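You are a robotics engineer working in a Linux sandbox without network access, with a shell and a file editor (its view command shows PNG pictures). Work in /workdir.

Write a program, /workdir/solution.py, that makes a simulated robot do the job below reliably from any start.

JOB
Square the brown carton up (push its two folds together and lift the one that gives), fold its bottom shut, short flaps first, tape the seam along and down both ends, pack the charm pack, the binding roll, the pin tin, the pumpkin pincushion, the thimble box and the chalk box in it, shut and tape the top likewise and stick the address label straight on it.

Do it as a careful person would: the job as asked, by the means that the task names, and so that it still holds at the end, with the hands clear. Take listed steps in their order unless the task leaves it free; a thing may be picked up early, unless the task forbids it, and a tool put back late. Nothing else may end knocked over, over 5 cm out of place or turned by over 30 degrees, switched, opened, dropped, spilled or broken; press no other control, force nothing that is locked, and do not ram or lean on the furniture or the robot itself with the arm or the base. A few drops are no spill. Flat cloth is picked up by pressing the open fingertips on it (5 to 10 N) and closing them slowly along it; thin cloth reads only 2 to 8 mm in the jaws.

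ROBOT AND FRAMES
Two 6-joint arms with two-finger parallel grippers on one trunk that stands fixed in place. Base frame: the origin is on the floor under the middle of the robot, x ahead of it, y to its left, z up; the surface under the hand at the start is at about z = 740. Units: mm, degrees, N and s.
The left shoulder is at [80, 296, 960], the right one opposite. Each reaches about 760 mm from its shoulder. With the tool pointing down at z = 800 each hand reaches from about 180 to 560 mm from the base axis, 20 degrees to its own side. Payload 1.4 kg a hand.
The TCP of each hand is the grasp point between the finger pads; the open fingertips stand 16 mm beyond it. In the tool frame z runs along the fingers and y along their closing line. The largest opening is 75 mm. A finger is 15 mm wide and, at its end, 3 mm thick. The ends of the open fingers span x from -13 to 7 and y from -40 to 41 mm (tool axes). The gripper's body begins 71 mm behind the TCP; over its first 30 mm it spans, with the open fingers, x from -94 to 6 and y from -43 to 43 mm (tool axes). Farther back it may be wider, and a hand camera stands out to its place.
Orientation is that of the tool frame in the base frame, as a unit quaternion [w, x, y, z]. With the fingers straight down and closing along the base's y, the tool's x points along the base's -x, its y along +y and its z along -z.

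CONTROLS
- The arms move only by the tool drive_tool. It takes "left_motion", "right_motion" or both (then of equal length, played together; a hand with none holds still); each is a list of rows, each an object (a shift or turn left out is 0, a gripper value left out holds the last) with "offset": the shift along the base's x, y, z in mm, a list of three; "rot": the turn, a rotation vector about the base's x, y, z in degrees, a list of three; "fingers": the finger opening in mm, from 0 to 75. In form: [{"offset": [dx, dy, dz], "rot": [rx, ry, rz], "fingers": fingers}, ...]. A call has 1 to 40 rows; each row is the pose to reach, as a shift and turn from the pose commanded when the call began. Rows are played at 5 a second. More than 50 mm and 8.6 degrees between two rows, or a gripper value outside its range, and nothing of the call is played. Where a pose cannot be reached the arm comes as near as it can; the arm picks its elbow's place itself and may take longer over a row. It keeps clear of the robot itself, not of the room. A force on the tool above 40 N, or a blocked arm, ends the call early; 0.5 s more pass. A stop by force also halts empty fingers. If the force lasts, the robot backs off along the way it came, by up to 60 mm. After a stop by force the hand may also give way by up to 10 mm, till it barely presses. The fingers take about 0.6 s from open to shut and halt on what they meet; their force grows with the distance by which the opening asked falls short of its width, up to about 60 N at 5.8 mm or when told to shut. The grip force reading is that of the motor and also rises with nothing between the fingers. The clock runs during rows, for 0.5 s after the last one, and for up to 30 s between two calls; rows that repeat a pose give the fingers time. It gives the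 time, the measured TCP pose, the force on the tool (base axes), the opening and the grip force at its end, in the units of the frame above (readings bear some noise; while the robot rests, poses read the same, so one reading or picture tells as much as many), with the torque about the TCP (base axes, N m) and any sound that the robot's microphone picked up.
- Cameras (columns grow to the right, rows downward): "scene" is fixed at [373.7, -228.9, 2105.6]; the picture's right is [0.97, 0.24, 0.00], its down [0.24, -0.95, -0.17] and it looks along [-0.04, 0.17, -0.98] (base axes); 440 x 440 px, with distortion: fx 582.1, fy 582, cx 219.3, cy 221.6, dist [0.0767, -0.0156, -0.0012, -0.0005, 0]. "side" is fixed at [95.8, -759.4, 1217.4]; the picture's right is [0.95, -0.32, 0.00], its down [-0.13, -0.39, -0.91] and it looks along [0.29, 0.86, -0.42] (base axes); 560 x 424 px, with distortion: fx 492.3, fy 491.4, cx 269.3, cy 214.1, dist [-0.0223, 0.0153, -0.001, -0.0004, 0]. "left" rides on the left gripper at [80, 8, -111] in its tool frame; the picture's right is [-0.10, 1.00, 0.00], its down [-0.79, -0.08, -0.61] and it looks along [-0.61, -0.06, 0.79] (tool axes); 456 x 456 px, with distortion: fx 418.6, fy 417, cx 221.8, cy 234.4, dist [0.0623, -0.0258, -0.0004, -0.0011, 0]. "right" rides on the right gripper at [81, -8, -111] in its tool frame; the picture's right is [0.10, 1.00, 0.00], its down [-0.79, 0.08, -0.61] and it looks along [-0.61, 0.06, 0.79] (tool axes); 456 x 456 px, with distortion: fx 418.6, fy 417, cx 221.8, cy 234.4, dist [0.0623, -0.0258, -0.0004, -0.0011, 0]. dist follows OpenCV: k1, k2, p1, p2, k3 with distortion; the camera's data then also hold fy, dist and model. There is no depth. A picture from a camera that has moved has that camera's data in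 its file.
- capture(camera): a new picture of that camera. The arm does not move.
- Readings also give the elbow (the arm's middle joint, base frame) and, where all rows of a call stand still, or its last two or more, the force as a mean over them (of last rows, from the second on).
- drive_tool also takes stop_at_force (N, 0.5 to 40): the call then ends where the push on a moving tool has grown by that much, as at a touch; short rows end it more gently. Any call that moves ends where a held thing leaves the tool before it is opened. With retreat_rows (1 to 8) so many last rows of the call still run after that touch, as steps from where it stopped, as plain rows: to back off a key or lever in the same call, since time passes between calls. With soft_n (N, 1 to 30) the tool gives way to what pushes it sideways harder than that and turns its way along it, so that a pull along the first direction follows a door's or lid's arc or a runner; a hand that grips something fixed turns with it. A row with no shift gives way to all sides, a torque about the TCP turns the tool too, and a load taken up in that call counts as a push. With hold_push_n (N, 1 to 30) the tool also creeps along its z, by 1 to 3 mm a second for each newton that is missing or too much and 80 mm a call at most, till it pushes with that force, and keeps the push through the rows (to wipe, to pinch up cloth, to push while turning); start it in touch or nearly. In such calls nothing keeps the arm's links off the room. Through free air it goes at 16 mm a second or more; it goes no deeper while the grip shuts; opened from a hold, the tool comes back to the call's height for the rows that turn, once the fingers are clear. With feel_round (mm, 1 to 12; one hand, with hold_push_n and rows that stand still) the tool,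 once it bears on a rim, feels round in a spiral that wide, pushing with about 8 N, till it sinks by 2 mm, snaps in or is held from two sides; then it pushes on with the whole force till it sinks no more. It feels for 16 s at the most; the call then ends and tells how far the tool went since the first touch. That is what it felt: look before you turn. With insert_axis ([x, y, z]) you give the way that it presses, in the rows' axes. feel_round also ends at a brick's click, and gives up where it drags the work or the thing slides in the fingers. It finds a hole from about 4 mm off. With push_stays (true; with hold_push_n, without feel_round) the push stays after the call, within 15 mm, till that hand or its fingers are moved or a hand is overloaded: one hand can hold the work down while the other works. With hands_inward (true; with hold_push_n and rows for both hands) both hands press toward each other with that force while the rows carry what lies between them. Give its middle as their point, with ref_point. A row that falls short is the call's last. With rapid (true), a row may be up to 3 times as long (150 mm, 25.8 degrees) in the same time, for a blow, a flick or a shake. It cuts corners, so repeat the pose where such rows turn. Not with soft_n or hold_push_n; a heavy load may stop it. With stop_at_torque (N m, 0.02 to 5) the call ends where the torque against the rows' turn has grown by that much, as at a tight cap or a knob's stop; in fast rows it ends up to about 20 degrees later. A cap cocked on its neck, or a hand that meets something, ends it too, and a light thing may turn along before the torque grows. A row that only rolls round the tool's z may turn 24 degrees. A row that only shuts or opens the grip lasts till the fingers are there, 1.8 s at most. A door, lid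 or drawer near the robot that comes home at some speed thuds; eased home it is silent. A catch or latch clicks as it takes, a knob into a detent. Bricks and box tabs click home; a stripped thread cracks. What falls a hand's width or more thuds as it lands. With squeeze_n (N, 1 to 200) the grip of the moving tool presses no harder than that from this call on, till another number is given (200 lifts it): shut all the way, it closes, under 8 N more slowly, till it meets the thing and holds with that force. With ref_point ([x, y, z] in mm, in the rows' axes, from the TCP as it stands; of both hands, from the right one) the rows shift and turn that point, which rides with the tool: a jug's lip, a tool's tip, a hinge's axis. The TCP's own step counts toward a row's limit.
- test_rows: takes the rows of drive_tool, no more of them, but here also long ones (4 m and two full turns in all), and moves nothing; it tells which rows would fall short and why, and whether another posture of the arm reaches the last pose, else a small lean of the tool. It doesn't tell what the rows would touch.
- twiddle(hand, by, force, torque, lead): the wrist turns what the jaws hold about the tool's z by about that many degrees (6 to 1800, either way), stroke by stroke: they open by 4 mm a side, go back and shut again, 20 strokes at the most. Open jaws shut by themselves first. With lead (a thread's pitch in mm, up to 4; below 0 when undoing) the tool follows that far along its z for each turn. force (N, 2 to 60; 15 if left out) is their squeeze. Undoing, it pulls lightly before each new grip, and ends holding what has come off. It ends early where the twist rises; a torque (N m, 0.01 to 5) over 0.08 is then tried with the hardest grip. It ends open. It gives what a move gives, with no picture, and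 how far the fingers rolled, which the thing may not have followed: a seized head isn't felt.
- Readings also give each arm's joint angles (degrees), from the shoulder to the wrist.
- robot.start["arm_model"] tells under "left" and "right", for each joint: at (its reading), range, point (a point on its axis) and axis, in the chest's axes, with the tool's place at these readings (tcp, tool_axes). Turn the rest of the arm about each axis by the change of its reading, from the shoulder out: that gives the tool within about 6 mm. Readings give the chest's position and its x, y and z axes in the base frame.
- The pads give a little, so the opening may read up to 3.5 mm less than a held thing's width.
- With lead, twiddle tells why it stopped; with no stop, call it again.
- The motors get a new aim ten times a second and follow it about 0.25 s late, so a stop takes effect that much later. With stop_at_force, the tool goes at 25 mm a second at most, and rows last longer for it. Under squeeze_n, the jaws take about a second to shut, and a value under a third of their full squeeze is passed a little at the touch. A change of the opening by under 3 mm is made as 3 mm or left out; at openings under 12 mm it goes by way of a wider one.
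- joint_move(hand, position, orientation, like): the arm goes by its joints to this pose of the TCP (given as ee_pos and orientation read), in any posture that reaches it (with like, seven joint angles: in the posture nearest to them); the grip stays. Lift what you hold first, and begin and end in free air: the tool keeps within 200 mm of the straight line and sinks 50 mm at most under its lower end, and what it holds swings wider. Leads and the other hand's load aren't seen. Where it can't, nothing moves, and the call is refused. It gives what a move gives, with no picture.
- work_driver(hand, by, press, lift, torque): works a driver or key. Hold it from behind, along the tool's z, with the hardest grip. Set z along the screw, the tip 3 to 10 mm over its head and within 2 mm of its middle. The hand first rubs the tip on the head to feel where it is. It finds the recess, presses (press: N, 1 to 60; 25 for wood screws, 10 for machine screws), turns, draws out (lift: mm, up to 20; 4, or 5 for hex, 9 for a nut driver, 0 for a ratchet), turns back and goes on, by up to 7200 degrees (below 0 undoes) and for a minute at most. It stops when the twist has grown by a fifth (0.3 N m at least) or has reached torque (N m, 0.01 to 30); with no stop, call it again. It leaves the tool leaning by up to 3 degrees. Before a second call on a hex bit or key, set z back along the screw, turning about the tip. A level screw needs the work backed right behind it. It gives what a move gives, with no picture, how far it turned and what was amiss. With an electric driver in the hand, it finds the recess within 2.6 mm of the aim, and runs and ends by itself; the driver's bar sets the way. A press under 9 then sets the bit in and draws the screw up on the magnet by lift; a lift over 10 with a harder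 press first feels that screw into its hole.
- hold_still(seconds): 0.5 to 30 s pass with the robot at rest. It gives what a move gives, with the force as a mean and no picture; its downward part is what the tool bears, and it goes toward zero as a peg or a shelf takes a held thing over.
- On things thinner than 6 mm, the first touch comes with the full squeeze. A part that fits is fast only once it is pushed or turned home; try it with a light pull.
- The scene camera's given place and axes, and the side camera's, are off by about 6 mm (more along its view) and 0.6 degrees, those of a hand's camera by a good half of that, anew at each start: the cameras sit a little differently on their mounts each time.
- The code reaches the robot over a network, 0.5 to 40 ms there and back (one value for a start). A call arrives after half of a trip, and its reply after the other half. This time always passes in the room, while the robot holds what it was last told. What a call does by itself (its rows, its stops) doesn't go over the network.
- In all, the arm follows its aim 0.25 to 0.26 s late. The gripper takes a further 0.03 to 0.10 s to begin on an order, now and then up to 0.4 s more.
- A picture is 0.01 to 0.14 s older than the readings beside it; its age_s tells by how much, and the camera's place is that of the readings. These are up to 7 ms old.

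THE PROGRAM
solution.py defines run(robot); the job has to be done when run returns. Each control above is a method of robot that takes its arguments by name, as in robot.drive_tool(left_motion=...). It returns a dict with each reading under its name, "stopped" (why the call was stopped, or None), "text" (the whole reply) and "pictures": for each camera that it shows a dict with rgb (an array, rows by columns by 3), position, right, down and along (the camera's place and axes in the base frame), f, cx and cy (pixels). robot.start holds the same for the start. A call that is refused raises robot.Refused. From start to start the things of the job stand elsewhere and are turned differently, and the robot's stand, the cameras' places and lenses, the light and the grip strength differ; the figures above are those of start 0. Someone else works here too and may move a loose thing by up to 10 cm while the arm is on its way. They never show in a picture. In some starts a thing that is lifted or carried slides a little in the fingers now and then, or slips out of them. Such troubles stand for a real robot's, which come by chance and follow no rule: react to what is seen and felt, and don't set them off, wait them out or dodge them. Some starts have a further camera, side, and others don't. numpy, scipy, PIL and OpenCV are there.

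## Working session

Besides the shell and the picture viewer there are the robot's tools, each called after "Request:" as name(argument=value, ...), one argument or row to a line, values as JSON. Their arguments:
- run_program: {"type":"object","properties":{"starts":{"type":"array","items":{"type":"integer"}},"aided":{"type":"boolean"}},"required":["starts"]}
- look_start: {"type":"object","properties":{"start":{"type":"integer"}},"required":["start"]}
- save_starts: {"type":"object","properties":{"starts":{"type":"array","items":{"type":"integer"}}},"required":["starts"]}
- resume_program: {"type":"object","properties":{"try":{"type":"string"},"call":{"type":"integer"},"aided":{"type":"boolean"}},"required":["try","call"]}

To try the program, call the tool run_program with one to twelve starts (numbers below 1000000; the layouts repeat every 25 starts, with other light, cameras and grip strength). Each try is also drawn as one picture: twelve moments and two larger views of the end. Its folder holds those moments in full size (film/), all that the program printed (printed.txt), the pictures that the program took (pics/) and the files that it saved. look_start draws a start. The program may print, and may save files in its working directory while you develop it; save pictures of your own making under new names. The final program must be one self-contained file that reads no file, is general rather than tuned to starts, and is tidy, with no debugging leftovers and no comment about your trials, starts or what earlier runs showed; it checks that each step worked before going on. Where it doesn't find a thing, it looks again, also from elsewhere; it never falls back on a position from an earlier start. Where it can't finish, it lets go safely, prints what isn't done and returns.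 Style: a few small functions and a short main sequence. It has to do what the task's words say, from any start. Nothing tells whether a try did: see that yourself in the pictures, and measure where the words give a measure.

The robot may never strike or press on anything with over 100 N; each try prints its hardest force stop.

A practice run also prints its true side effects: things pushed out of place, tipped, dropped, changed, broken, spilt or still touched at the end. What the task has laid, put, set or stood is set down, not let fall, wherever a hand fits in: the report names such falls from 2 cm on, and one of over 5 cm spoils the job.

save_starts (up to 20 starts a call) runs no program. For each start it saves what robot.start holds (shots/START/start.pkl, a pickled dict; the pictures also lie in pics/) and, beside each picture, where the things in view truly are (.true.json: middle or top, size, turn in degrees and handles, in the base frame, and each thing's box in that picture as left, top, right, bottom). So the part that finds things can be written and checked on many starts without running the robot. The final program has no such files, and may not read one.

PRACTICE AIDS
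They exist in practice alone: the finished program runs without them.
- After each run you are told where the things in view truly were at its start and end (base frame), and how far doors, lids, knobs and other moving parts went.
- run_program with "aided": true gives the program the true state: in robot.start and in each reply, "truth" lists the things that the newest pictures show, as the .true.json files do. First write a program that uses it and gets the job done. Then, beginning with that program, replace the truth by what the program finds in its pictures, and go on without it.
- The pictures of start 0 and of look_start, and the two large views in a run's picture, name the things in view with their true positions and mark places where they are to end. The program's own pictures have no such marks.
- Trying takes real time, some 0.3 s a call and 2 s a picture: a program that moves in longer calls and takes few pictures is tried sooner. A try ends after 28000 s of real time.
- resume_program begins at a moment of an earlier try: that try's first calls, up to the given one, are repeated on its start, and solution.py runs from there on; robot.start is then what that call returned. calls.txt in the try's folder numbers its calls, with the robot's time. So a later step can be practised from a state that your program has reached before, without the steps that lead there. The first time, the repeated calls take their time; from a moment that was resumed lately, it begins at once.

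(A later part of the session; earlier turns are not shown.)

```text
truly, at the start (base frame, mm): brown carton middle [452.0, -112.0, 742.0], turned -84.0 degrees; charm pack middle [372.0, 71.0, 752.0], turned 87.0 degrees; brown carton inside top [408.0, -116.0, 813.0], turned -84.0 degrees; binding roll middle [577.0, 110.0, 759.0], turned -38.0 degrees; pin tin middle [438.0, 187.0, 750.0], turned -7.0 degrees; pumpkin pincushion middle [687.0, -70.0, 756.0], turned -36.0 degrees; thimble box middle [458.0, 62.0, 756.0], turned -11.0 degrees; chalk box middle [566.0, 203.0, 750.0], turned -44.0 degrees; address label middle [720.0, 181.0, 815.0], turned -89.0 degrees; brown carton left bottom flap middle [367.0, -91.0, 748.0], turned to 0.0 degrees (shut 90.0, open 0.0); brown carton front bottom flap middle [367.0, -121.0, 742.0], turned to 0.0 degrees (shut 90.0, open 0.0); brown carton left wall middle [449.0, -82.0, 748.0], turned to 2.0 degrees (shut 90.0, open 0.0); brown carton back bottom flap middle [382.0, -260.0, 751.0], turned to 0.0 degrees (shut 90.0, open 0.0); brown carton right bottom flap middle [389.0, -290.0, 744.0], turned to -0.0 degrees (shut 90.0, open 0.0); brown carton back wall middle [468.0, -251.0, 751.0], turned to 178.0 degrees (shut 90.0, open 0.0); brown carton left top flap middle [531.0, -72.0, 748.0], turned to 0.0 degrees (shut 90.0, open 0.0)
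truly, at the end (base frame, mm): brown carton middle [483.0, -156.0, 792.0], turned -54.0 degrees; address label middle [371.0, -188.0, 845.0], turned -145.0 degrees; brown carton back wall middle [367.0, -240.0, 792.0], turned to 90.4 degrees (shut 90.0, open 0.0); brown carton back top flap middle [396.0, -220.0, 843.0], turned to 90.3 degrees (shut 90.0, open 0.0); brown carton right top flap middle [464.0, -252.0, 839.0], turned to 89.9 degrees (shut 90.0, open 0.0); brown carton right wall middle [484.0, -281.0, 792.0], turned to 89.6 degrees (shut 90.0, open 0.0); swift arm middle [518.0, -593.0, 748.0], turned 0.0 degrees; brown carton back bottom flap middle [396.0, -220.0, 742.0], turned to 90.0 degrees (shut 90.0, open 0.0); brown carton left top flap middle [387.0, -144.0, 839.0], turned to 89.9 degrees (shut 90.0, open 0.0); brown carton front top flap middle [454.0, -177.0, 843.0], turned to 90.2 degrees (shut 90.0, open 0.0); swift arm middle [518.0, -655.0, 748.0], turned 0.0 degrees; red tape gun middle [555.0, -428.0, 769.0], turned 28.0 degrees; brown carton left wall middle [366.0, -116.0, 792.0], turned to 89.6 degrees (shut 90.0, open 0.0); upper swift foot middle [518.0, -720.0, 750.0], turned 0.0 degrees
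truly, parts that move: brown carton left bottom flap turns from 90 (shut) to 0 (open) degrees: 0 at the start, -0.6 to 139.9 on the way, 89.9 at the end; brown carton front bottom flap turns from 90 (shut) to 0 (open) degrees: 0 at the start, -0.6 to 90.3 on the way, 90 at the end; brown carton left wall turns from 90 (shut) to 0 (open) degrees: 2 at the start, 2 to 104.5 on the way, 89.6 at the end; brown carton back bottom flap turns from 90 (shut) to 0 (open) degrees: 0 at the start, -0.7 to 90.3 on the way, 90 at the end; brown carton right bottom flap turns from 90 (shut) to 0 (open) degrees: -0 at the start, -0 to 137.8 on the way, 89.7 at the end; brown carton back wall turns from 90 (shut) to 0 (open) degrees: 178 at the start, 45 to 178 on the way, 90.4 at the end; brown carton left top flap turns from 90 (shut) to 0 (open) degrees: 0 at the start, -0.7 to 123.7 on the way, 89.9 at the end; brown carton right wall turns from 90 (shut) to 0 (open) degrees: 2 at the start, 2 to 135 on the way, 89.6 at the end
The job is done.

start 149: the program ran to its end; ended at 1101 s after 551 calls; force stops 0; side effects: none; picture: runs/097_start149/film.png
truly, at the start (base frame, mm): brown carton middle [375.0, -35.0, 742.0], turned -70.0 degrees; charm pack middle [530.0, 193.0, 752.0], turned 83.0 degrees; brown carton inside top [333.0, -50.0, 813.0], turned -70.0 degrees; binding roll middle [445.0, 200.0, 759.0], turned 106.0 degrees; pin tin middle [361.0, 306.0, 750.0], turned 142.0 degrees; pumpkin pincushion middle [363.0, 141.0, 756.0], turned -92.0 degrees; thimble box middle [610.0, 60.0, 756.0], turned -49.0 degrees; chalk box middle [599.0, 281.0, 750.0], turned -105.0 degrees; address label middle [681.0, 193.0, 815.0], turned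 -86.0 degrees; brown carton left bottom flap middle [287.0, -35.0, 748.0], turned to 0.0 degrees (shut 90.0, open 0.0); brown carton front bottom flap middle [294.0, -64.0, 742.0], turned to 0.0 degrees (shut 90.0, open 0.0); brown carton left wall middle [365.0, -6.0, 748.0], turned to 2.0 degrees (shut 90.0, open 0.0); brown carton back bottom flap middle [342.0, -196.0, 751.0], turned to 0.0 degrees (shut 90.0, open 0.0); brown carton back wall middle [423.0, -166.0, 751.0], turned to 178.0 degrees (shut 90.0, open 0.0); brown carton right bottom flap middle [356.0, -223.0, 744.0], turned to -0.0 degrees (shut 90.0, open 0.0); brown carton left top flap middle [442.0, 22.0, 748.0], turned to 0.0 degrees (shut 90.0, open 0.0)
truly, at the end (base frame, mm): brown carton middle [437.0, -225.0, 861.0], turned -40.0 degrees; charm pack middle [530.0, 193.0, 752.0], turned 83.0 degrees; brown carton inside top [484.0, -171.0, 906.0], turned -40.0 degrees; binding roll middle [445.0, 200.0, 759.0], turned 106.0 degrees; pin tin middle [361.0, 306.0, 750.0], turned 142.0 degrees; pumpkin pincushion middle [363.0, 141.0, 756.0], turned -92.0 degrees; thimble box middle [610.0, 60.0, 756.0], turned -49.0 degrees; chalk box middle [599.0, 281.0, 750.0], turned -105.0 degrees; address label middle [681.0, 193.0, 815.0], turned -86.0 degrees; swift arm middle [469.0, -539.0, 748.0], turned 3.0 degrees; red tape gun middle [475.0, -402.0, 769.0], turned 13.0 degrees; swift arm middle [468.0, -605.0, 748.0], turned 0.0 degrees; brown carton front bottom flap middle [460.0, -198.0, 912.0], turned to 90.3 degrees (shut 90.0, open 0.0); upper swift foot middle [468.0, -670.0, 750.0], turned 0.0 degrees; brown carton front top flap middle [437.0, -225.0, 775.0], turned to 0.3 degrees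 (shut 90.0, open 0.0); brown carton right bottom flap middle [534.0, -213.0, 908.0], turned to 90.0 degrees (shut 90.0, open 0.0)
truly, parts that move: brown carton left bottom flap turns from 90 (shut) to 0 (open) degrees: 0 at the start, -0.1 to 126.8 on the way, 90 at the end; brown carton front bottom flap turns from 90 (shut) to 0 (open) degrees: 0 at the start, -2 to 90.4 on the way, 90.3 at the end; brown carton left wall turns from 90 (shut) to 0 (open) degrees: 2 at the start, 2 to 104.1 on the way, 89.9 at the end; brown carton back bottom flap turns from 90 (shut) to 0 (open) degrees: 0 at the start, -0.4 to 90.3 on the way, 90.3 at the end; brown carton back wall turns from 90 (shut) to 0 (open) degrees: 178 at the start, 45 to 178 on the way, 90.1 at the end; brown carton right bottom flap turns from 90 (shut) to 0 (open) degrees: -0 at the start, -0 to 129 on the way, 90 at the end; brown carton left top flap turns from 90 (shut) to 0 (open) degrees: 0 at the start, 0 to 3.5 on the way, 1.2 at the end; brown carton right wall turns from 90 (shut) to 0 (open) degrees: 2 at the start, 2 to 135 on the way, 89.9 at the end
Trouble: the tape does not hold
Trouble: the tape does not hold
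Trouble: the right hand cannot get to [ 694. -380. 1013.]
Not done: tape the bottom; turn the carton over; pack the charm pack; pack the binding roll; pack the pin tin; pack the pumpkin pincushion; pack the thimble box; pack the chalk box; fold the top shut; tape the top; stick the label on

start 150: the program ran to its end; ended at 2017 s after 991 calls; force stops 0; side effects: none; picture: runs/097_start150/film.png
truly, at the start (base frame, mm): brown carton middle [348.0, -25.0, 742.0], turned -90.0 degrees; charm pack middle [253.0, 155.0, 752.0], turned -90.0 degrees; brown carton inside top [303.0, -25.0, 813.0], turned -90.0 degrees; binding roll middle [266.0, 282.0, 759.0], turned 173.0 degrees; pin tin middle [343.0, 155.0, 750.0], turned -90.0 degrees; pumpkin pincushion middle [458.0, 222.0, 756.0], turned -61.0 degrees; thimble box middle [541.0, 300.0, 756.0], turned -100.0 degrees; chalk box middle [433.0, 312.0, 750.0], turned -172.0 degrees; address label middle [531.0, 205.0, 815.0], turned -90.0 degrees; brown carton left bottom flap middle [266.0, 5.0, 748.0], turned to 0.0 degrees (shut 90.0, open 0.0); brown carton front bottom flap middle [262.0, -25.0, 742.0], turned to 0.0 degrees (shut 90.0, open 0.0); brown carton left wall middle [348.0, 5.0, 748.0], turned to 2.0 degrees (shut 90.0, open 0.0); brown carton back bottom flap middle [262.0, -165.0, 751.0], turned to 0.0 degrees (shut 90.0, open 0.0); brown carton left top flap middle [430.0, 5.0, 748.0], turned to 0.0 degrees (shut 90.0, open 0.0); brown carton back wall middle [348.0, -165.0, 751.0], turned to 178.0 degrees (shut 90.0, open 0.0); brown carton front top flap middle [434.0, -25.0, 742.0], turned to 0.0 degrees (shut 90.0, open 0.0)
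truly, at the end (base frame, mm): brown carton middle [494.0, -103.0, 792.0], turned -49.0 degrees; address label middle [385.0, -142.0, 845.0], turned -140.0 degrees; swift arm middle [368.0, -543.0, 748.0], turned 0.0 degrees; swift arm middle [368.0, -605.0, 748.0], turned 0.0 degrees; red tape gun middle [381.0, -365.0, 769.0], turned 9.0 degrees; upper swift foot middle [368.0, -670.0, 750.0], turned 0.0 degrees; brown carton back wall middle [386.0, -197.0, 792.0], turned to 90.2 degrees (shut 90.0, open 0.0); brown carton back top flap middle [413.0, -174.0, 843.0], turned to 90.3 degrees (shut 90.0, open 0.0); brown carton right top flap middle [484.0, -200.0, 839.0], turned to 89.9 degrees (shut 90.0, open 0.0); brown carton right wall middle [507.0, -227.0, 792.0], turned to 89.8 degrees (shut 90.0, open 0.0); brown carton back bottom flap middle [413.0, -174.0, 742.0], turned to 90.0 degrees (shut 90.0, open 0.0); brown carton left top flap middle [397.0, -100.0, 839.0], turned to 89.9 degrees (shut 90.0, open 0.0)
truly, parts that move: brown carton left bottom flap turns from 90 (shut) to 0 (open) degrees: 0 at the start, -0.3 to 136.5 on the way, 89.8 at the end; brown carton front bottom flap turns from 90 (shut) to 0 (open) degrees: 0 at the start, -0.6 to 90.4 on the way, 90 at the end; brown carton left wall turns from 90 (shut) to 0 (open) degrees: 2 at the start, 2 to 103.2 on the way, 89.8 at the end; brown carton back bottom flap turns from 90 (shut) to 0 (open) degrees: 0 at the start, -7.2 to 90.3 on the way, 90 at the end; brown carton left top flap turns from 90 (shut) to 0 (open) degrees: 0 at the start, -0.3 to 123.6 on the way, 89.9 at the end; brown carton back wall turns from 90 (shut) to 0 (open) degrees: 178 at the start, 45 to 178 on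 the way, 90.2 at the end; brown carton front top flap turns from 90 (shut) to 0 (open) degrees: 0 at the start, -0.1 to 90.3 on the way, 90.2 at the end; brown carton right bottom flap turns from 90 (shut) to 0 (open) degrees: -0 at the start, -0 to 134.5 on the way, 89.7 at the end
The job is done.

start 157: the program ran to its end; ended at 1184 s after 692 calls; force stops 0; side effects: none; picture: runs/097_start157/film.png
truly, at the start (base frame, mm): brown carton middle [327.0, -8.0, 742.0], turned -81.0 degrees; charm pack middle [208.0, 138.0, 752.0], turned 78.0 degrees; brown carton inside top [283.0, -15.0, 813.0], turned -81.0 degrees; binding roll middle [206.0, 237.0, 759.0], turned -145.0 degrees; pin tin middle [335.0, 238.0, 750.0], turned -161.0 degrees; pumpkin pincushion middle [417.0, 162.0, 756.0], turned 161.0 degrees; thimble box middle [280.0, 159.0, 756.0], turned 103.0 degrees; chalk box middle [426.0, 305.0, 750.0], turned -17.0 degrees; address label middle [564.0, 233.0, 815.0], turned -117.0 degrees; brown carton left bottom flap middle [240.0, 9.0, 748.0], turned to 0.0 degrees (shut 90.0, open 0.0); brown carton left wall middle [322.0, 22.0, 748.0], turned to 2.0 degrees (shut 90.0, open 0.0); brown carton front bottom flap middle [241.0, -22.0, 742.0], turned to 0.0 degrees (shut 90.0, open 0.0); brown carton left top flap middle [403.0, 35.0, 748.0], turned to 0.0 degrees (shut 90.0, open 0.0); brown carton back bottom flap middle [264.0, -160.0, 751.0], turned to 0.0 degrees (shut 90.0, open 0.0); brown carton front top flap middle [412.0, 6.0, 742.0], turned to 0.0 degrees (shut 90.0, open 0.0); brown carton back wall middle [349.0, -146.0, 751.0], turned to 178.0 degrees (shut 90.0, open 0.0)
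truly, at the end (base frame, mm): brown carton middle [370.0, -10.0, 742.0], turned -90.0 degrees; charm pack middle [277.0, -329.0, 752.0], turned -151.0 degrees; brown carton inside top [326.0, -10.0, 813.0], turned -90.0 degrees; binding roll middle [413.0, 247.0, 759.0], turned 126.0 degrees; pin tin middle [335.0, 238.0, 750.0], turned -161.0 degrees; pumpkin pincushion middle [303.0, -467.0, 756.0], turned 41.0 degrees; thimble box middle [250.0, 276.0, 756.0], turned 90.0 degrees; chalk box middle [426.0, 305.0, 750.0], turned -17.0 degrees; address label middle [564.0, 233.0, 815.0], turned -117.0 degrees; swift arm middle [368.0, -543.0, 748.0], turned 0.0 degrees; swift arm middle [368.0, -605.0, 748.0], turned 0.0 degrees; red tape gun middle [372.0, -362.0, 769.0], turned 16.0 degrees; upper swift foot middle [368.0, -670.0, 750.0], turned 0.0 degrees; brown carton right bottom flap middle [287.0, -109.0, 814.0], turned to 0.0 degrees (shut 90.0, open 0.0); brown carton left bottom flap middle [289.0, 95.0, 814.0], turned to 0.4 degrees (shut 90.0, open 0.0); brown carton right wall middle [370.0, -109.0, 814.0], turned to 92.1 degrees (shut 90.0, open 0.0)
truly, parts that move: brown carton left bottom flap turns from 90 (shut) to 0 (open) degrees: 0 at the start, 0 to 0.4 on the way, 0.4 at the end; brown carton left wall turns from 90 (shut) to 0 (open) degrees: 2 at the start, 2 to 101.5 on the way, 92.1 at the end; brown carton front bottom flap turns from 90 (shut) to 0 (open) degrees: 0 at the start, 0 to 0.1 on the way, 0 at the end; brown carton left top flap turns from 90 (shut) to 0 (open) degrees: 0 at the start, 0 to 0.3 on the way, 0.3 at the end; brown carton back bottom flap turns from 90 (shut) to 0 (open) degrees: 0 at the start, 0 to 0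 on the way, 0 at the end; brown carton front top flap turns from 90 (shut) to 0 (open) degrees: 0 at the start, 0 to 1 on the way, 1 at the end; brown carton back wall turns from 90 (shut) to 0 (open) degrees: 178 at the start, 45 to 178 on the way, 87.9 at the end; brown carton right bottom flap turns from 90 (shut) to 0 (open) degrees: -0 at the start, -0 to -0 on the way, 0 at the end
Trouble: the carton does not open
Trouble: the carton does not open
Trouble: there is no room to turn the gun
Trouble: there is no room to turn the gun
Trouble: there is no room to turn the gun
Not done: fold the bottom shut; tape the bottom; turn the carton over; pack the charm pack; pack the binding roll; pack the pin tin; pack the pumpkin pincushion; pack the thimble box; pack the chalk box; fold the top shut; tape the top; stick the label on

start 158: the program ran to its end; ended at 534 s after 287 calls; force stops 0; side effects: none; picture: runs/097_start158/film.png
truly, at the start (base frame, mm): brown carton middle [488.0, -111.0, 742.0], turned -79.0 degrees; charm pack middle [390.0, 57.0, 752.0], turned -170.0 degrees; brown carton inside top [444.0, -119.0, 813.0], turned -79.0 degrees; binding roll middle [592.0, 200.0, 759.0], turned 78.0 degrees; pin tin middle [421.0, 238.0, 750.0], turned -12.0 degrees; pumpkin pincushion middle [501.0, 230.0, 756.0], turned -84.0 degrees; thimble box middle [585.0, 126.0, 756.0], turned -6.0 degrees; chalk box middle [489.0, 64.0, 750.0], turned 40.0 degrees; address label middle [702.0, 149.0, 815.0], turned -62.0 degrees; brown carton left bottom flap middle [401.0, -96.0, 748.0], turned to 0.0 degrees (shut 90.0, open 0.0); brown carton front bottom flap middle [403.0, -127.0, 742.0], turned to 0.0 degrees (shut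 90.0, open 0.0); brown carton back bottom flap middle [429.0, -264.0, 751.0], turned to 0.0 degrees (shut 90.0, open 0.0); brown carton left wall middle [482.0, -81.0, 748.0], turned to 2.0 degrees (shut 90.0, open 0.0); brown carton right bottom flap middle [438.0, -293.0, 744.0], turned to -0.0 degrees (shut 90.0, open 0.0); brown carton back wall middle [514.0, -248.0, 751.0], turned to 178.0 degrees (shut 90.0, open 0.0); brown carton right wall middle [519.0, -278.0, 744.0], turned to 2.0 degrees (shut 90.0, open 0.0)
truly, at the end (base frame, mm): brown carton middle [421.0, -112.0, 742.0], turned -96.0 degrees; charm pack middle [371.0, 174.0, 752.0], turned 180.0 degrees; brown carton inside top [377.0, -108.0, 813.0], turned -96.0 degrees; binding roll middle [592.0, 200.0, 759.0], turned 78.0 degrees; pin tin middle [421.0, 238.0, 750.0], turned -12.0 degrees; pumpkin pincushion middle [501.0, 230.0, 756.0], turned -84.0 degrees; thimble box middle [585.0, 126.0, 756.0], turned -6.0 degrees; chalk box middle [489.0, 64.0, 750.0], turned 40.0 degrees; address label middle [702.0, 149.0, 815.0], turned -62.0 degrees; brown carton right bottom flap middle [329.0, -203.0, 814.0], turned to -0.0 degrees (shut 90.0, open 0.0); brown carton right wall middle [411.0, -211.0, 814.0], turned to 92.1 degrees (shut 90.0, open 0.0); swift arm middle [518.0, -593.0, 748.0], turned 0.0 degrees; red tape gun middle [549.0, -466.0, 769.0], turned 5.0 degrees; swift arm middle [518.0, -655.0, 748.0], turned 0.0 degrees; brown carton right top flap middle [493.0, -220.0, 814.0], turned to -0.0 degrees (shut 90.0, open 0.0); brown carton back bottom flap middle [336.0, -98.0, 885.0], turned to 0.0 degrees (shut 90.0, open 0.0)
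truly, parts that move: brown carton left bottom flap turns from 90 (shut) to 0 (open) degrees: 0 at the start, 0 to 0.5 on the way, 0.4 at the end; brown carton front bottom flap turns from 90 (shut) to 0 (open) degrees: 0 at the start, -0.1 to 0 on the way, 0 at the end; brown carton back bottom flap turns from 90 (shut) to 0 (open) degrees: 0 at the start, 0 to 0 on the way, 0 at the end; brown carton left wall turns from 90 (shut) to 0 (open) degrees: 2 at the start, 2 to 102.7 on the way, 92.1 at the end; brown carton right bottom flap turns from 90 (shut) to 0 (open) degrees: -0 at the start, -0 to -0 on the way, -0 at the end; brown carton back wall turns from 90 (shut) to 0 (open) degrees: 178 at the start, 45 to 178 on the way, 87.9 at the end; brown carton right wall turns from 90 (shut) to 0 (open) degrees: 2 at the start, 2 to 135 on the way, 92.1 at the end; brown carton left top flap turns from 90 (shut) to 0 (open) degrees: 0 at the start, 0 to 0.7 on the way, 0.7 at the end
Trouble: there is no room to move the gun
Trouble: there is no room to move the gun
Trouble: there is no room to move the gun
Not done: fold the bottom shut; tape the bottom; turn the carton over; pack the charm pack; pack the binding roll; pack the pin tin; pack the pumpkin pincushion; pack the thimble box; pack the chalk box; fold the top shut; tape the top; stick the label on

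start 159: the program ran to its end; ended at 1918 s after 920 calls; force stops 0; side effects: none; picture: runs/097_start159/film.png
truly, at the start (base frame, mm): brown carton middle [380.0, -207.0, 742.0], turned -98.0 degrees; charm pack middle [395.0, 33.0, 752.0], turned 169.0 degrees; brown carton inside top [336.0, -200.0, 813.0], turned -98.0 degrees; binding roll middle [445.0, 117.0, 759.0], turned 85.0 degrees; pin tin middle [273.0, 80.0, 750.0], turned -178.0 degrees; pumpkin pincushion middle [523.0, -29.0, 756.0], turned 19.0 degrees; thimble box middle [392.0, -44.0, 756.0], turned 149.0 degrees; chalk box middle [279.0, 8.0, 750.0], turned 157.0 degrees; address label middle [596.0, 68.0, 815.0], turned -89.0 degrees; brown carton left bottom flap middle [303.0, -165.0, 748.0], turned to 0.0 degrees (shut 90.0, open 0.0); brown carton front bottom flap middle [295.0, -194.0, 742.0], turned to 0.0 degrees (shut 90.0, open 0.0); brown carton left wall middle [385.0, -177.0, 748.0], turned to 2.0 degrees (shut 90.0, open 0.0); brown carton back bottom flap middle [274.0, -332.0, 751.0], turned to 0.0 degrees (shut 90.0, open 0.0); brown carton back wall middle [359.0, -345.0, 751.0], turned to 178.0 degrees (shut 90.0, open 0.0); brown carton left top flap middle [466.0, -189.0, 748.0], turned to 0.0 degrees (shut 90.0, open 0.0); brown carton right bottom flap middle [273.0, -363.0, 744.0], turned to -0.0 degrees (shut 90.0, open 0.0)
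truly, at the end (base frame, mm): brown carton middle [509.0, -162.0, 792.0], turned -53.0 degrees; address label middle [426.0, -236.0, 845.0], turned -152.0 degrees; red tape gun middle [463.0, -556.0, 769.0], turned 1.0 degrees; brown carton back wall middle [394.0, -248.0, 792.0], turned to 90.3 degrees (shut 90.0, open 0.0); brown carton back top flap middle [423.0, -226.0, 843.0], turned to 90.2 degrees (shut 90.0, open 0.0); swift arm middle [418.0, -693.0, 748.0], turned 0.0 degrees; brown carton right top flap middle [491.0, -258.0, 839.0], turned to 89.9 degrees (shut 90.0, open 0.0); brown carton right wall middle [512.0, -286.0, 792.0], turned to 89.7 degrees (shut 90.0, open 0.0); swift arm middle [418.0, -755.0, 748.0], turned 0.0 degrees; brown carton left top flap middle [413.0, -151.0, 839.0], turned to 89.9 degrees (shut 90.0, open 0.0); brown carton front top flap middle [481.0, -183.0, 843.0], turned to 90.1 degrees (shut 90.0, open 0.0); brown carton left wall middle [391.0, -123.0, 792.0], turned to 89.7 degrees (shut 90.0, open 0.0); upper swift foot middle [418.0, -820.0, 750.0], turned 0.0 degrees
truly, parts that move: brown carton left bottom flap turns from 90 (shut) to 0 (open) degrees: 0 at the start, -0.1 to 133.7 on the way, 89.8 at the end; brown carton front bottom flap turns from 90 (shut) to 0 (open) degrees: 0 at the start, -1.9 to 90.4 on the way, 90 at the end; brown carton left wall turns from 90 (shut) to 0 (open) degrees: 2 at the start, 2 to 104.4 on the way, 89.7 at the end; brown carton back bottom flap turns from 90 (shut) to 0 (open) degrees: 0 at the start, -0.2 to 90.3 on the way, 90.1 at the end; brown carton back wall turns from 90 (shut) to 0 (open) degrees: 178 at the start, 45 to 178 on the way, 90.3 at the end; brown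 carton left top flap turns from 90 (shut) to 0 (open) degrees: 0 at the start, 0 to 122.1 on the way, 89.9 at the end; brown carton right bottom flap turns from 90 (shut) to 0 (open) degrees: -0 at the start, -0 to 138.9 on the way, 89.7 at the end; brown carton right wall turns from 90 (shut) to 0 (open) degrees: 2 at the start, 2 to 135 on the way, 89.7 at the end
Trouble: the label does not lie straight on the carton
Trouble: there is no room to take the label
Trouble: there is no room to take the label
Not done: stick the label on

start 160: the program ran to its end; ended at 1787 s after 859 calls; force stops 0; side effects: none; picture: runs/097_start160/film.png
truly, at the start (base frame, mm): brown carton middle [431.0, -158.0, 742.0], turned -81.0 degrees; charm pack middle [310.0, 17.0, 752.0], turned -87.0 degrees; brown carton inside top [387.0, -164.0, 813.0], turned -81.0 degrees; binding roll middle [315.0, 166.0, 759.0], turned -21.0 degrees; pin tin middle [403.0, 29.0, 750.0], turned -150.0 degrees; pumpkin pincushion middle [408.0, 123.0, 756.0], turned -26.0 degrees; thimble box middle [603.0, -94.0, 756.0], turned 127.0 degrees; chalk box middle [529.0, 124.0, 750.0], turned 34.0 degrees; address label middle [622.0, 100.0, 815.0], turned -86.0 degrees; brown carton left bottom flap middle [345.0, -140.0, 748.0], turned to 0.0 degrees (shut 90.0, open 0.0); brown carton front bottom flap middle [345.0, -171.0, 742.0], turned to 0.0 degrees (shut 90.0, open 0.0); brown carton back bottom flap middle [366.0, -309.0, 751.0], turned to 0.0 degrees (shut 90.0, open 0.0); brown carton left wall middle [426.0, -128.0, 748.0], turned to 2.0 degrees (shut 90.0, open 0.0); brown carton back wall middle [452.0, -296.0, 751.0], turned to 178.0 degrees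 (shut 90.0, open 0.0); brown carton right bottom flap middle [375.0, -338.0, 744.0], turned to -0.0 degrees (shut 90.0, open 0.0); brown carton right wall middle [456.0, -326.0, 744.0], turned to 2.0 degrees (shut 90.0, open 0.0)
truly, at the end (base frame, mm): brown carton middle [497.0, -154.0, 792.0], turned -54.0 degrees; address label middle [386.0, -183.0, 845.0], turned -143.0 degrees; red tape gun middle [463.0, -491.0, 769.0], turned 11.0 degrees; swift arm middle [418.0, -643.0, 748.0], turned 0.0 degrees; brown carton back wall middle [381.0, -238.0, 792.0], turned to 90.1 degrees (shut 90.0, open 0.0); brown carton back top flap middle [410.0, -217.0, 843.0], turned to 90.3 degrees (shut 90.0, open 0.0); brown carton right top flap middle [478.0, -250.0, 839.0], turned to 89.9 degrees (shut 90.0, open 0.0); swift arm middle [418.0, -705.0, 748.0], turned 0.0 degrees; brown carton right wall middle [499.0, -278.0, 792.0], turned to 89.9 degrees (shut 90.0, open 0.0); brown carton back bottom flap middle [410.0, -217.0, 742.0], turned to 90.0 degrees (shut 90.0, open 0.0); brown carton left top flap middle [400.0, -143.0, 839.0], turned to 89.9 degrees (shut 90.0, open 0.0); brown carton front top flap middle [468.0, -175.0, 843.0], turned to 90.2 degrees (shut 90.0, open 0.0); upper swift foot middle [418.0, -770.0, 750.0], turned 0.0 degrees; brown carton left wall middle [379.0, -114.0, 792.0], turned to 89.9 degrees (shut 90.0, open 0.0)
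truly, parts that move: brown carton left bottom flap turns from 90 (shut) to 0 (open) degrees: 0 at the start, -0.3 to 132.9 on the way, 89.8 at the end; brown carton front bottom flap turns from 90 (shut) to 0 (open) degrees: 0 at the start, -1.5 to 90.4 on the way, 90 at the end; brown carton back bottom flap turns from 90 (shut) to 0 (open) degrees: 0 at the start, -0.2 to 90.3 on the way, 90 at the end; brown carton left wall turns from 90 (shut) to 0 (open) degrees: 2 at the start, 2 to 102 on the way, 89.9 at the end; brown carton back wall turns from 90 (shut) to 0 (open) degrees: 178 at the start, 45 to 178 on the way, 90.1 at the end; brown carton right bottom flap turns from 90 (shut) to 0 (open) degrees: -0 at the start, -0 to 134.6 on the way, 89.7 at the end; brown carton right wall turns from 90 (shut) to 0 (open) degrees: 2 at the start, 2 to 135 on the way, 89.9 at the end; brown carton left top flap turns from 90 (shut) to 0 (open) degrees: 0 at the start, -1.2 to 124.8 on the way, 89.9 at the end
The job is done.

start 161: the program ran to its end; ended at 555 s after 318 calls; force stops 0; side effects: none; picture: runs/097_start161/film.png
truly, at the start (base frame, mm): brown carton middle [317.0, -151.0, 742.0], turned -82.0 degrees; charm pack middle [253.0, 42.0, 752.0], turned 138.0 degrees; brown carton inside top [272.0, -157.0, 813.0], turned -82.0 degrees; binding roll middle [282.0, 132.0, 759.0], turned 158.0 degrees; pin tin middle [416.0, 95.0, 750.0], turned 91.0 degrees; pumpkin pincushion middle [429.0, 7.0, 756.0], turned 177.0 degrees; thimble box middle [516.0, -101.0, 756.0], turned -92.0 degrees; chalk box middle [419.0, 184.0, 750.0], turned 121.0 degrees; address label middle [509.0, 161.0, 815.0], turned -104.0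 degrees; brown carton back wall middle [337.0, -289.0, 751.0], turned to 178.0 degrees (shut 90.0, open 0.0); brown carton back bottom flap middle [251.0, -302.0, 751.0], turned to 0.0 degrees (shut 90.0, open 0.0); brown carton back top flap middle [422.0, -277.0, 751.0], turned to 0.0 degrees (shut 90.0, open 0.0); brown carton left wall middle [312.0, -121.0, 748.0], turned to 2.0 degrees (shut 90.0, open 0.0); brown carton front bottom flap middle [231.0, -163.0, 742.0], turned to 0.0 degrees (shut 90.0, open 0.0); brown carton front top flap middle [402.0, -138.0, 742.0], turned to 0.0 degrees (shut 90.0, open 0.0); brown carton left bottom flap middle [231.0, -133.0, 748.0], turned to 0.0 degrees (shut 90.0, open 0.0)
truly, at the end (base frame, mm): brown carton middle [317.0, -151.0, 742.0], turned -82.0 degrees; charm pack middle [253.0, 42.0, 752.0], turned 138.0 degrees; brown carton inside top [272.0, -157.0, 813.0], turned -82.0 degrees; binding roll middle [282.0, 132.0, 759.0], turned 158.0 degrees; pin tin middle [416.0, 95.0, 750.0], turned 91.0 degrees; pumpkin pincushion middle [343.0, 22.0, 756.0], turned 175.0 degrees; thimble box middle [516.0, -101.0, 756.0], turned -92.0 degrees; chalk box middle [419.0, 184.0, 750.0], turned 121.0 degrees; address label middle [509.0, 161.0, 815.0], turned -104.0 degrees; red tape gun middle [379.0, -480.0, 769.0], turned -1.0 degrees; brown carton right bottom flap middle [259.0, -331.0, 744.0], turned to -0.0 degrees (shut 90.0, open 0.0); brown carton back bottom flap middle [251.0, -302.0, 751.0], turned to 0.0 degrees (shut 90.0, open 0.0); swift arm middle [368.0, -643.0, 748.0], turned 0.0 degrees; brown carton right wall middle [341.0, -319.0, 744.0], turned to 2.0 degrees (shut 90.0, open 0.0); brown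 carton back wall middle [337.0, -289.0, 751.0], turned to 178.0 degrees (shut 90.0, open 0.0); swift arm middle [368.0, -705.0, 748.0], turned 0.0 degrees
truly, parts that move: brown carton back wall turns from 90 (shut) to 0 (open) degrees: 178 at the start, 178 to 178 on the way, 178 at the end; brown carton back bottom flap turns from 90 (shut) to 0 (open) degrees: 0 at the start, 0 to 0 on the way, 0 at the end; brown carton back top flap turns from 90 (shut) to 0 (open) degrees: 0 at the start, 0 to 0 on the way, 0 at the end; brown carton left wall turns from 90 (shut) to 0 (open) degrees: 2 at the start, 2 to 2 on the way, 2 at the end; brown carton front bottom flap turns from 90 (shut) to 0 (open) degrees: 0 at the start, 0 to 0 on the way, 0 at the end; brown carton front top flap turns from 90 (shut) to 0 (open) degrees: 0 at the start, 0 to 0 on the way, 0 at the end; brown carton left bottom flap turns from 90 (shut) to 0 (open) degrees: 0 at the start, 0 to 0 on the way, 0 at the end; brown carton left top flap turns from 90 (shut) to 0 (open) degrees: 0 at the start, 0 to 0 on the way, 0 at the end
Trouble: the charm pack is not to be seen
Trouble: the pumpkin pincushion cannot be picked up
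Trouble: the pumpkin pincushion cannot be picked up
Not done: square the carton up; fold the bottom shut; tape the bottom; turn the carton over; pack the charm pack; pack the binding roll; pack the pin tin; pack the pumpkin pincushion; pack the thimble box; pack the chalk box; fold the top shut; tape the top; stick the label on

start 154: the program ran to its end; ended at 2303 s after 1144 calls; force stops 0; side effects: none; picture: runs/097_start154/film.png
truly, at the start (base frame, mm): brown carton middle [398.0, -125.0, 742.0], turned -90.0 degrees; charm pack middle [352.0, 219.0, 752.0], turned -179.0 degrees; brown carton inside top [353.0, -125.0, 813.0], turned -90.0 degrees; binding roll middle [249.0, 203.0, 759.0], turned 144.0 degrees; pin tin middle [254.0, 98.0, 750.0], turned 20.0 degrees; pumpkin pincushion middle [513.0, 156.0, 756.0], turned -88.0 degrees; thimble box middle [449.0, 29.0, 756.0], turned -137.0 degrees; chalk box middle [591.0, -58.0, 750.0], turned 12.0 degrees; address label middle [581.0, 105.0, 815.0], turned -90.0 degrees; brown carton left bottom flap middle [316.0, -95.0, 748.0], turned to 0.0 degrees (shut 90.0, open 0.0); brown carton front bottom flap middle [312.0, -125.0, 742.0], turned to 0.0 degrees (shut 90.0, open 0.0); brown carton left wall middle [398.0, -95.0, 748.0], turned to 2.0 degrees (shut 90.0, open 0.0); brown carton back bottom flap middle [312.0, -265.0, 751.0], turned to 0.0 degrees (shut 90.0, open 0.0); brown carton back wall middle [398.0, -265.0, 751.0], turned to 178.0 degrees (shut 90.0, open 0.0); brown carton left top flap middle [480.0, -95.0, 748.0], turned to 0.0 degrees (shut 90.0, open 0.0); brown carton front top flap middle [484.0, -125.0, 742.0], turned to 0.0 degrees (shut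 90.0, open 0.0)
truly, at the end (base frame, mm): brown carton middle [441.0, -74.0, 792.0], turned -57.0 degrees; address label middle [513.0, 144.0, 740.0], turned 102.0 degrees; red tape gun middle [435.0, -466.0, 769.0], turned 9.0 degrees; swift arm middle [418.0, -643.0, 748.0], turned 0.0 degrees; swift arm middle [418.0, -705.0, 748.0], turned 0.0 degrees; brown carton right top flap middle [417.0, -169.0, 839.0], turned to 89.9 degrees (shut 90.0, open 0.0); brown carton back wall middle [321.0, -153.0, 792.0], turned to 90.2 degrees (shut 90.0, open 0.0); brown carton back top flap middle [351.0, -133.0, 843.0], turned to 90.2 degrees (shut 90.0, open 0.0); brown carton right wall middle [436.0, -199.0, 792.0], turned to 89.8 degrees (shut 90.0, open 0.0); upper swift foot middle [418.0, -770.0, 750.0], turned 0.0 degrees
truly, parts that move: brown carton left bottom flap turns from 90 (shut) to 0 (open) degrees: 0 at the start, 0 to 137.2 on the way, 89.7 at the end; brown carton front bottom flap turns from 90 (shut) to 0 (open) degrees: 0 at the start, -0.5 to 90.4 on the way, 90 at the end; brown carton left wall turns from 90 (shut) to 0 (open) degrees: 2 at the start, 2 to 103.7 on the way, 89.8 at the end; brown carton back bottom flap turns from 90 (shut) to 0 (open) degrees: 0 at the start, -3.6 to 90.3 on the way, 90 at the end; brown carton back wall turns from 90 (shut) to 0 (open) degrees: 178 at the start, 45 to 178 on the way, 90.2 at the end; brown carton left top flap turns from 90 (shut) to 0 (open) degrees: 0 at the start, -0.5 to 126.3 on the way, 89.9 at the end; brown carton front top flap turns from 90 (shut) to 0 (open) degrees: 0 at the start, -0.1 to 90.3 on the way, 90.1 at the end; brown carton back top flap turns from 90 (shut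) to 0 (open) degrees: 0 at the start, -0.6 to 90.4 on the way, 90.2 at the end
Trouble: the label is not over the carton
Trouble: the label does not lie straight on the carton
Trouble: the label is not over the carton
Not done: stick the label on
```

```bash
cd /workdir && ./sm
```

```text
== 097_start131/ 00:00 904 1898.5 s The job is done.
== 097_start139/ 00:00 918 1934.6 s The job is done.
== 097_start147/ 00:00 897 1922.9 s The job is done.
== 097_start148/ 00:00 941 1974.0 s The job is done.
== 097_start149/ 00:00 551 1101.2 s Not done: tape the bottom; turn the cart
  274 tape  #364: the tape does not hold
  381 tape  #463: the tape does not hold
  480 tape  #508: the right hand cannot get to [694. -380. 1013.]
== 097_start150/ 00:00 991 2017.2 s The job is done.
== 097_start154/ 00:00 1144 2302.7 s Not done: stick the label on
  875 stick_label  #942: the label is not over the carton
  954 stick_label  #1020: the label does not lie straight on the carton
  1036 stick_label  #1103: the label is not over the carton
== 097_start157/ 00:00 692 1184.4 s Not done: fold the bottom shut; tape the
  69 open_flat  #315: the carton does not open
  325 open_flat  #524: the carton does not open
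  642 turn_gun  #642: there is no room to turn the gun
  658 turn_gun  #658: there is no room to turn the gun
  674 turn_gun  #674: there is no room to turn the gun
== 097_start158/ 00:00 287 534.4 s Not done: fold the bottom shut; tape the
  235 turn_gun  #235: there is no room to move the gun
  253 turn_gun  #253: there is no room to move the gun
  269 turn_gun  #269: there is no room to move the gun
== 097_start159/ 00:00 920 1917.5 s Not done: stick the label on
  762 stick_label  #829: the label does not lie straight on the carton
  841 stick_label  #848: there is no room to take the label
  868 stick_label  #875: there is no room to take the label
== 097_start160/ 00:00 859 1786.7 s The job is done.
== 097_start161/ 00:00 318 555.3 s Not done: square the carton up; fold the
  57 open_flat  #81: the charm pack is not to be seen
  124 open_flat  #221: the pumpkin pincushion cannot be picked up
  229 open_flat  #310: the pumpkin pincushion cannot be picked up
```

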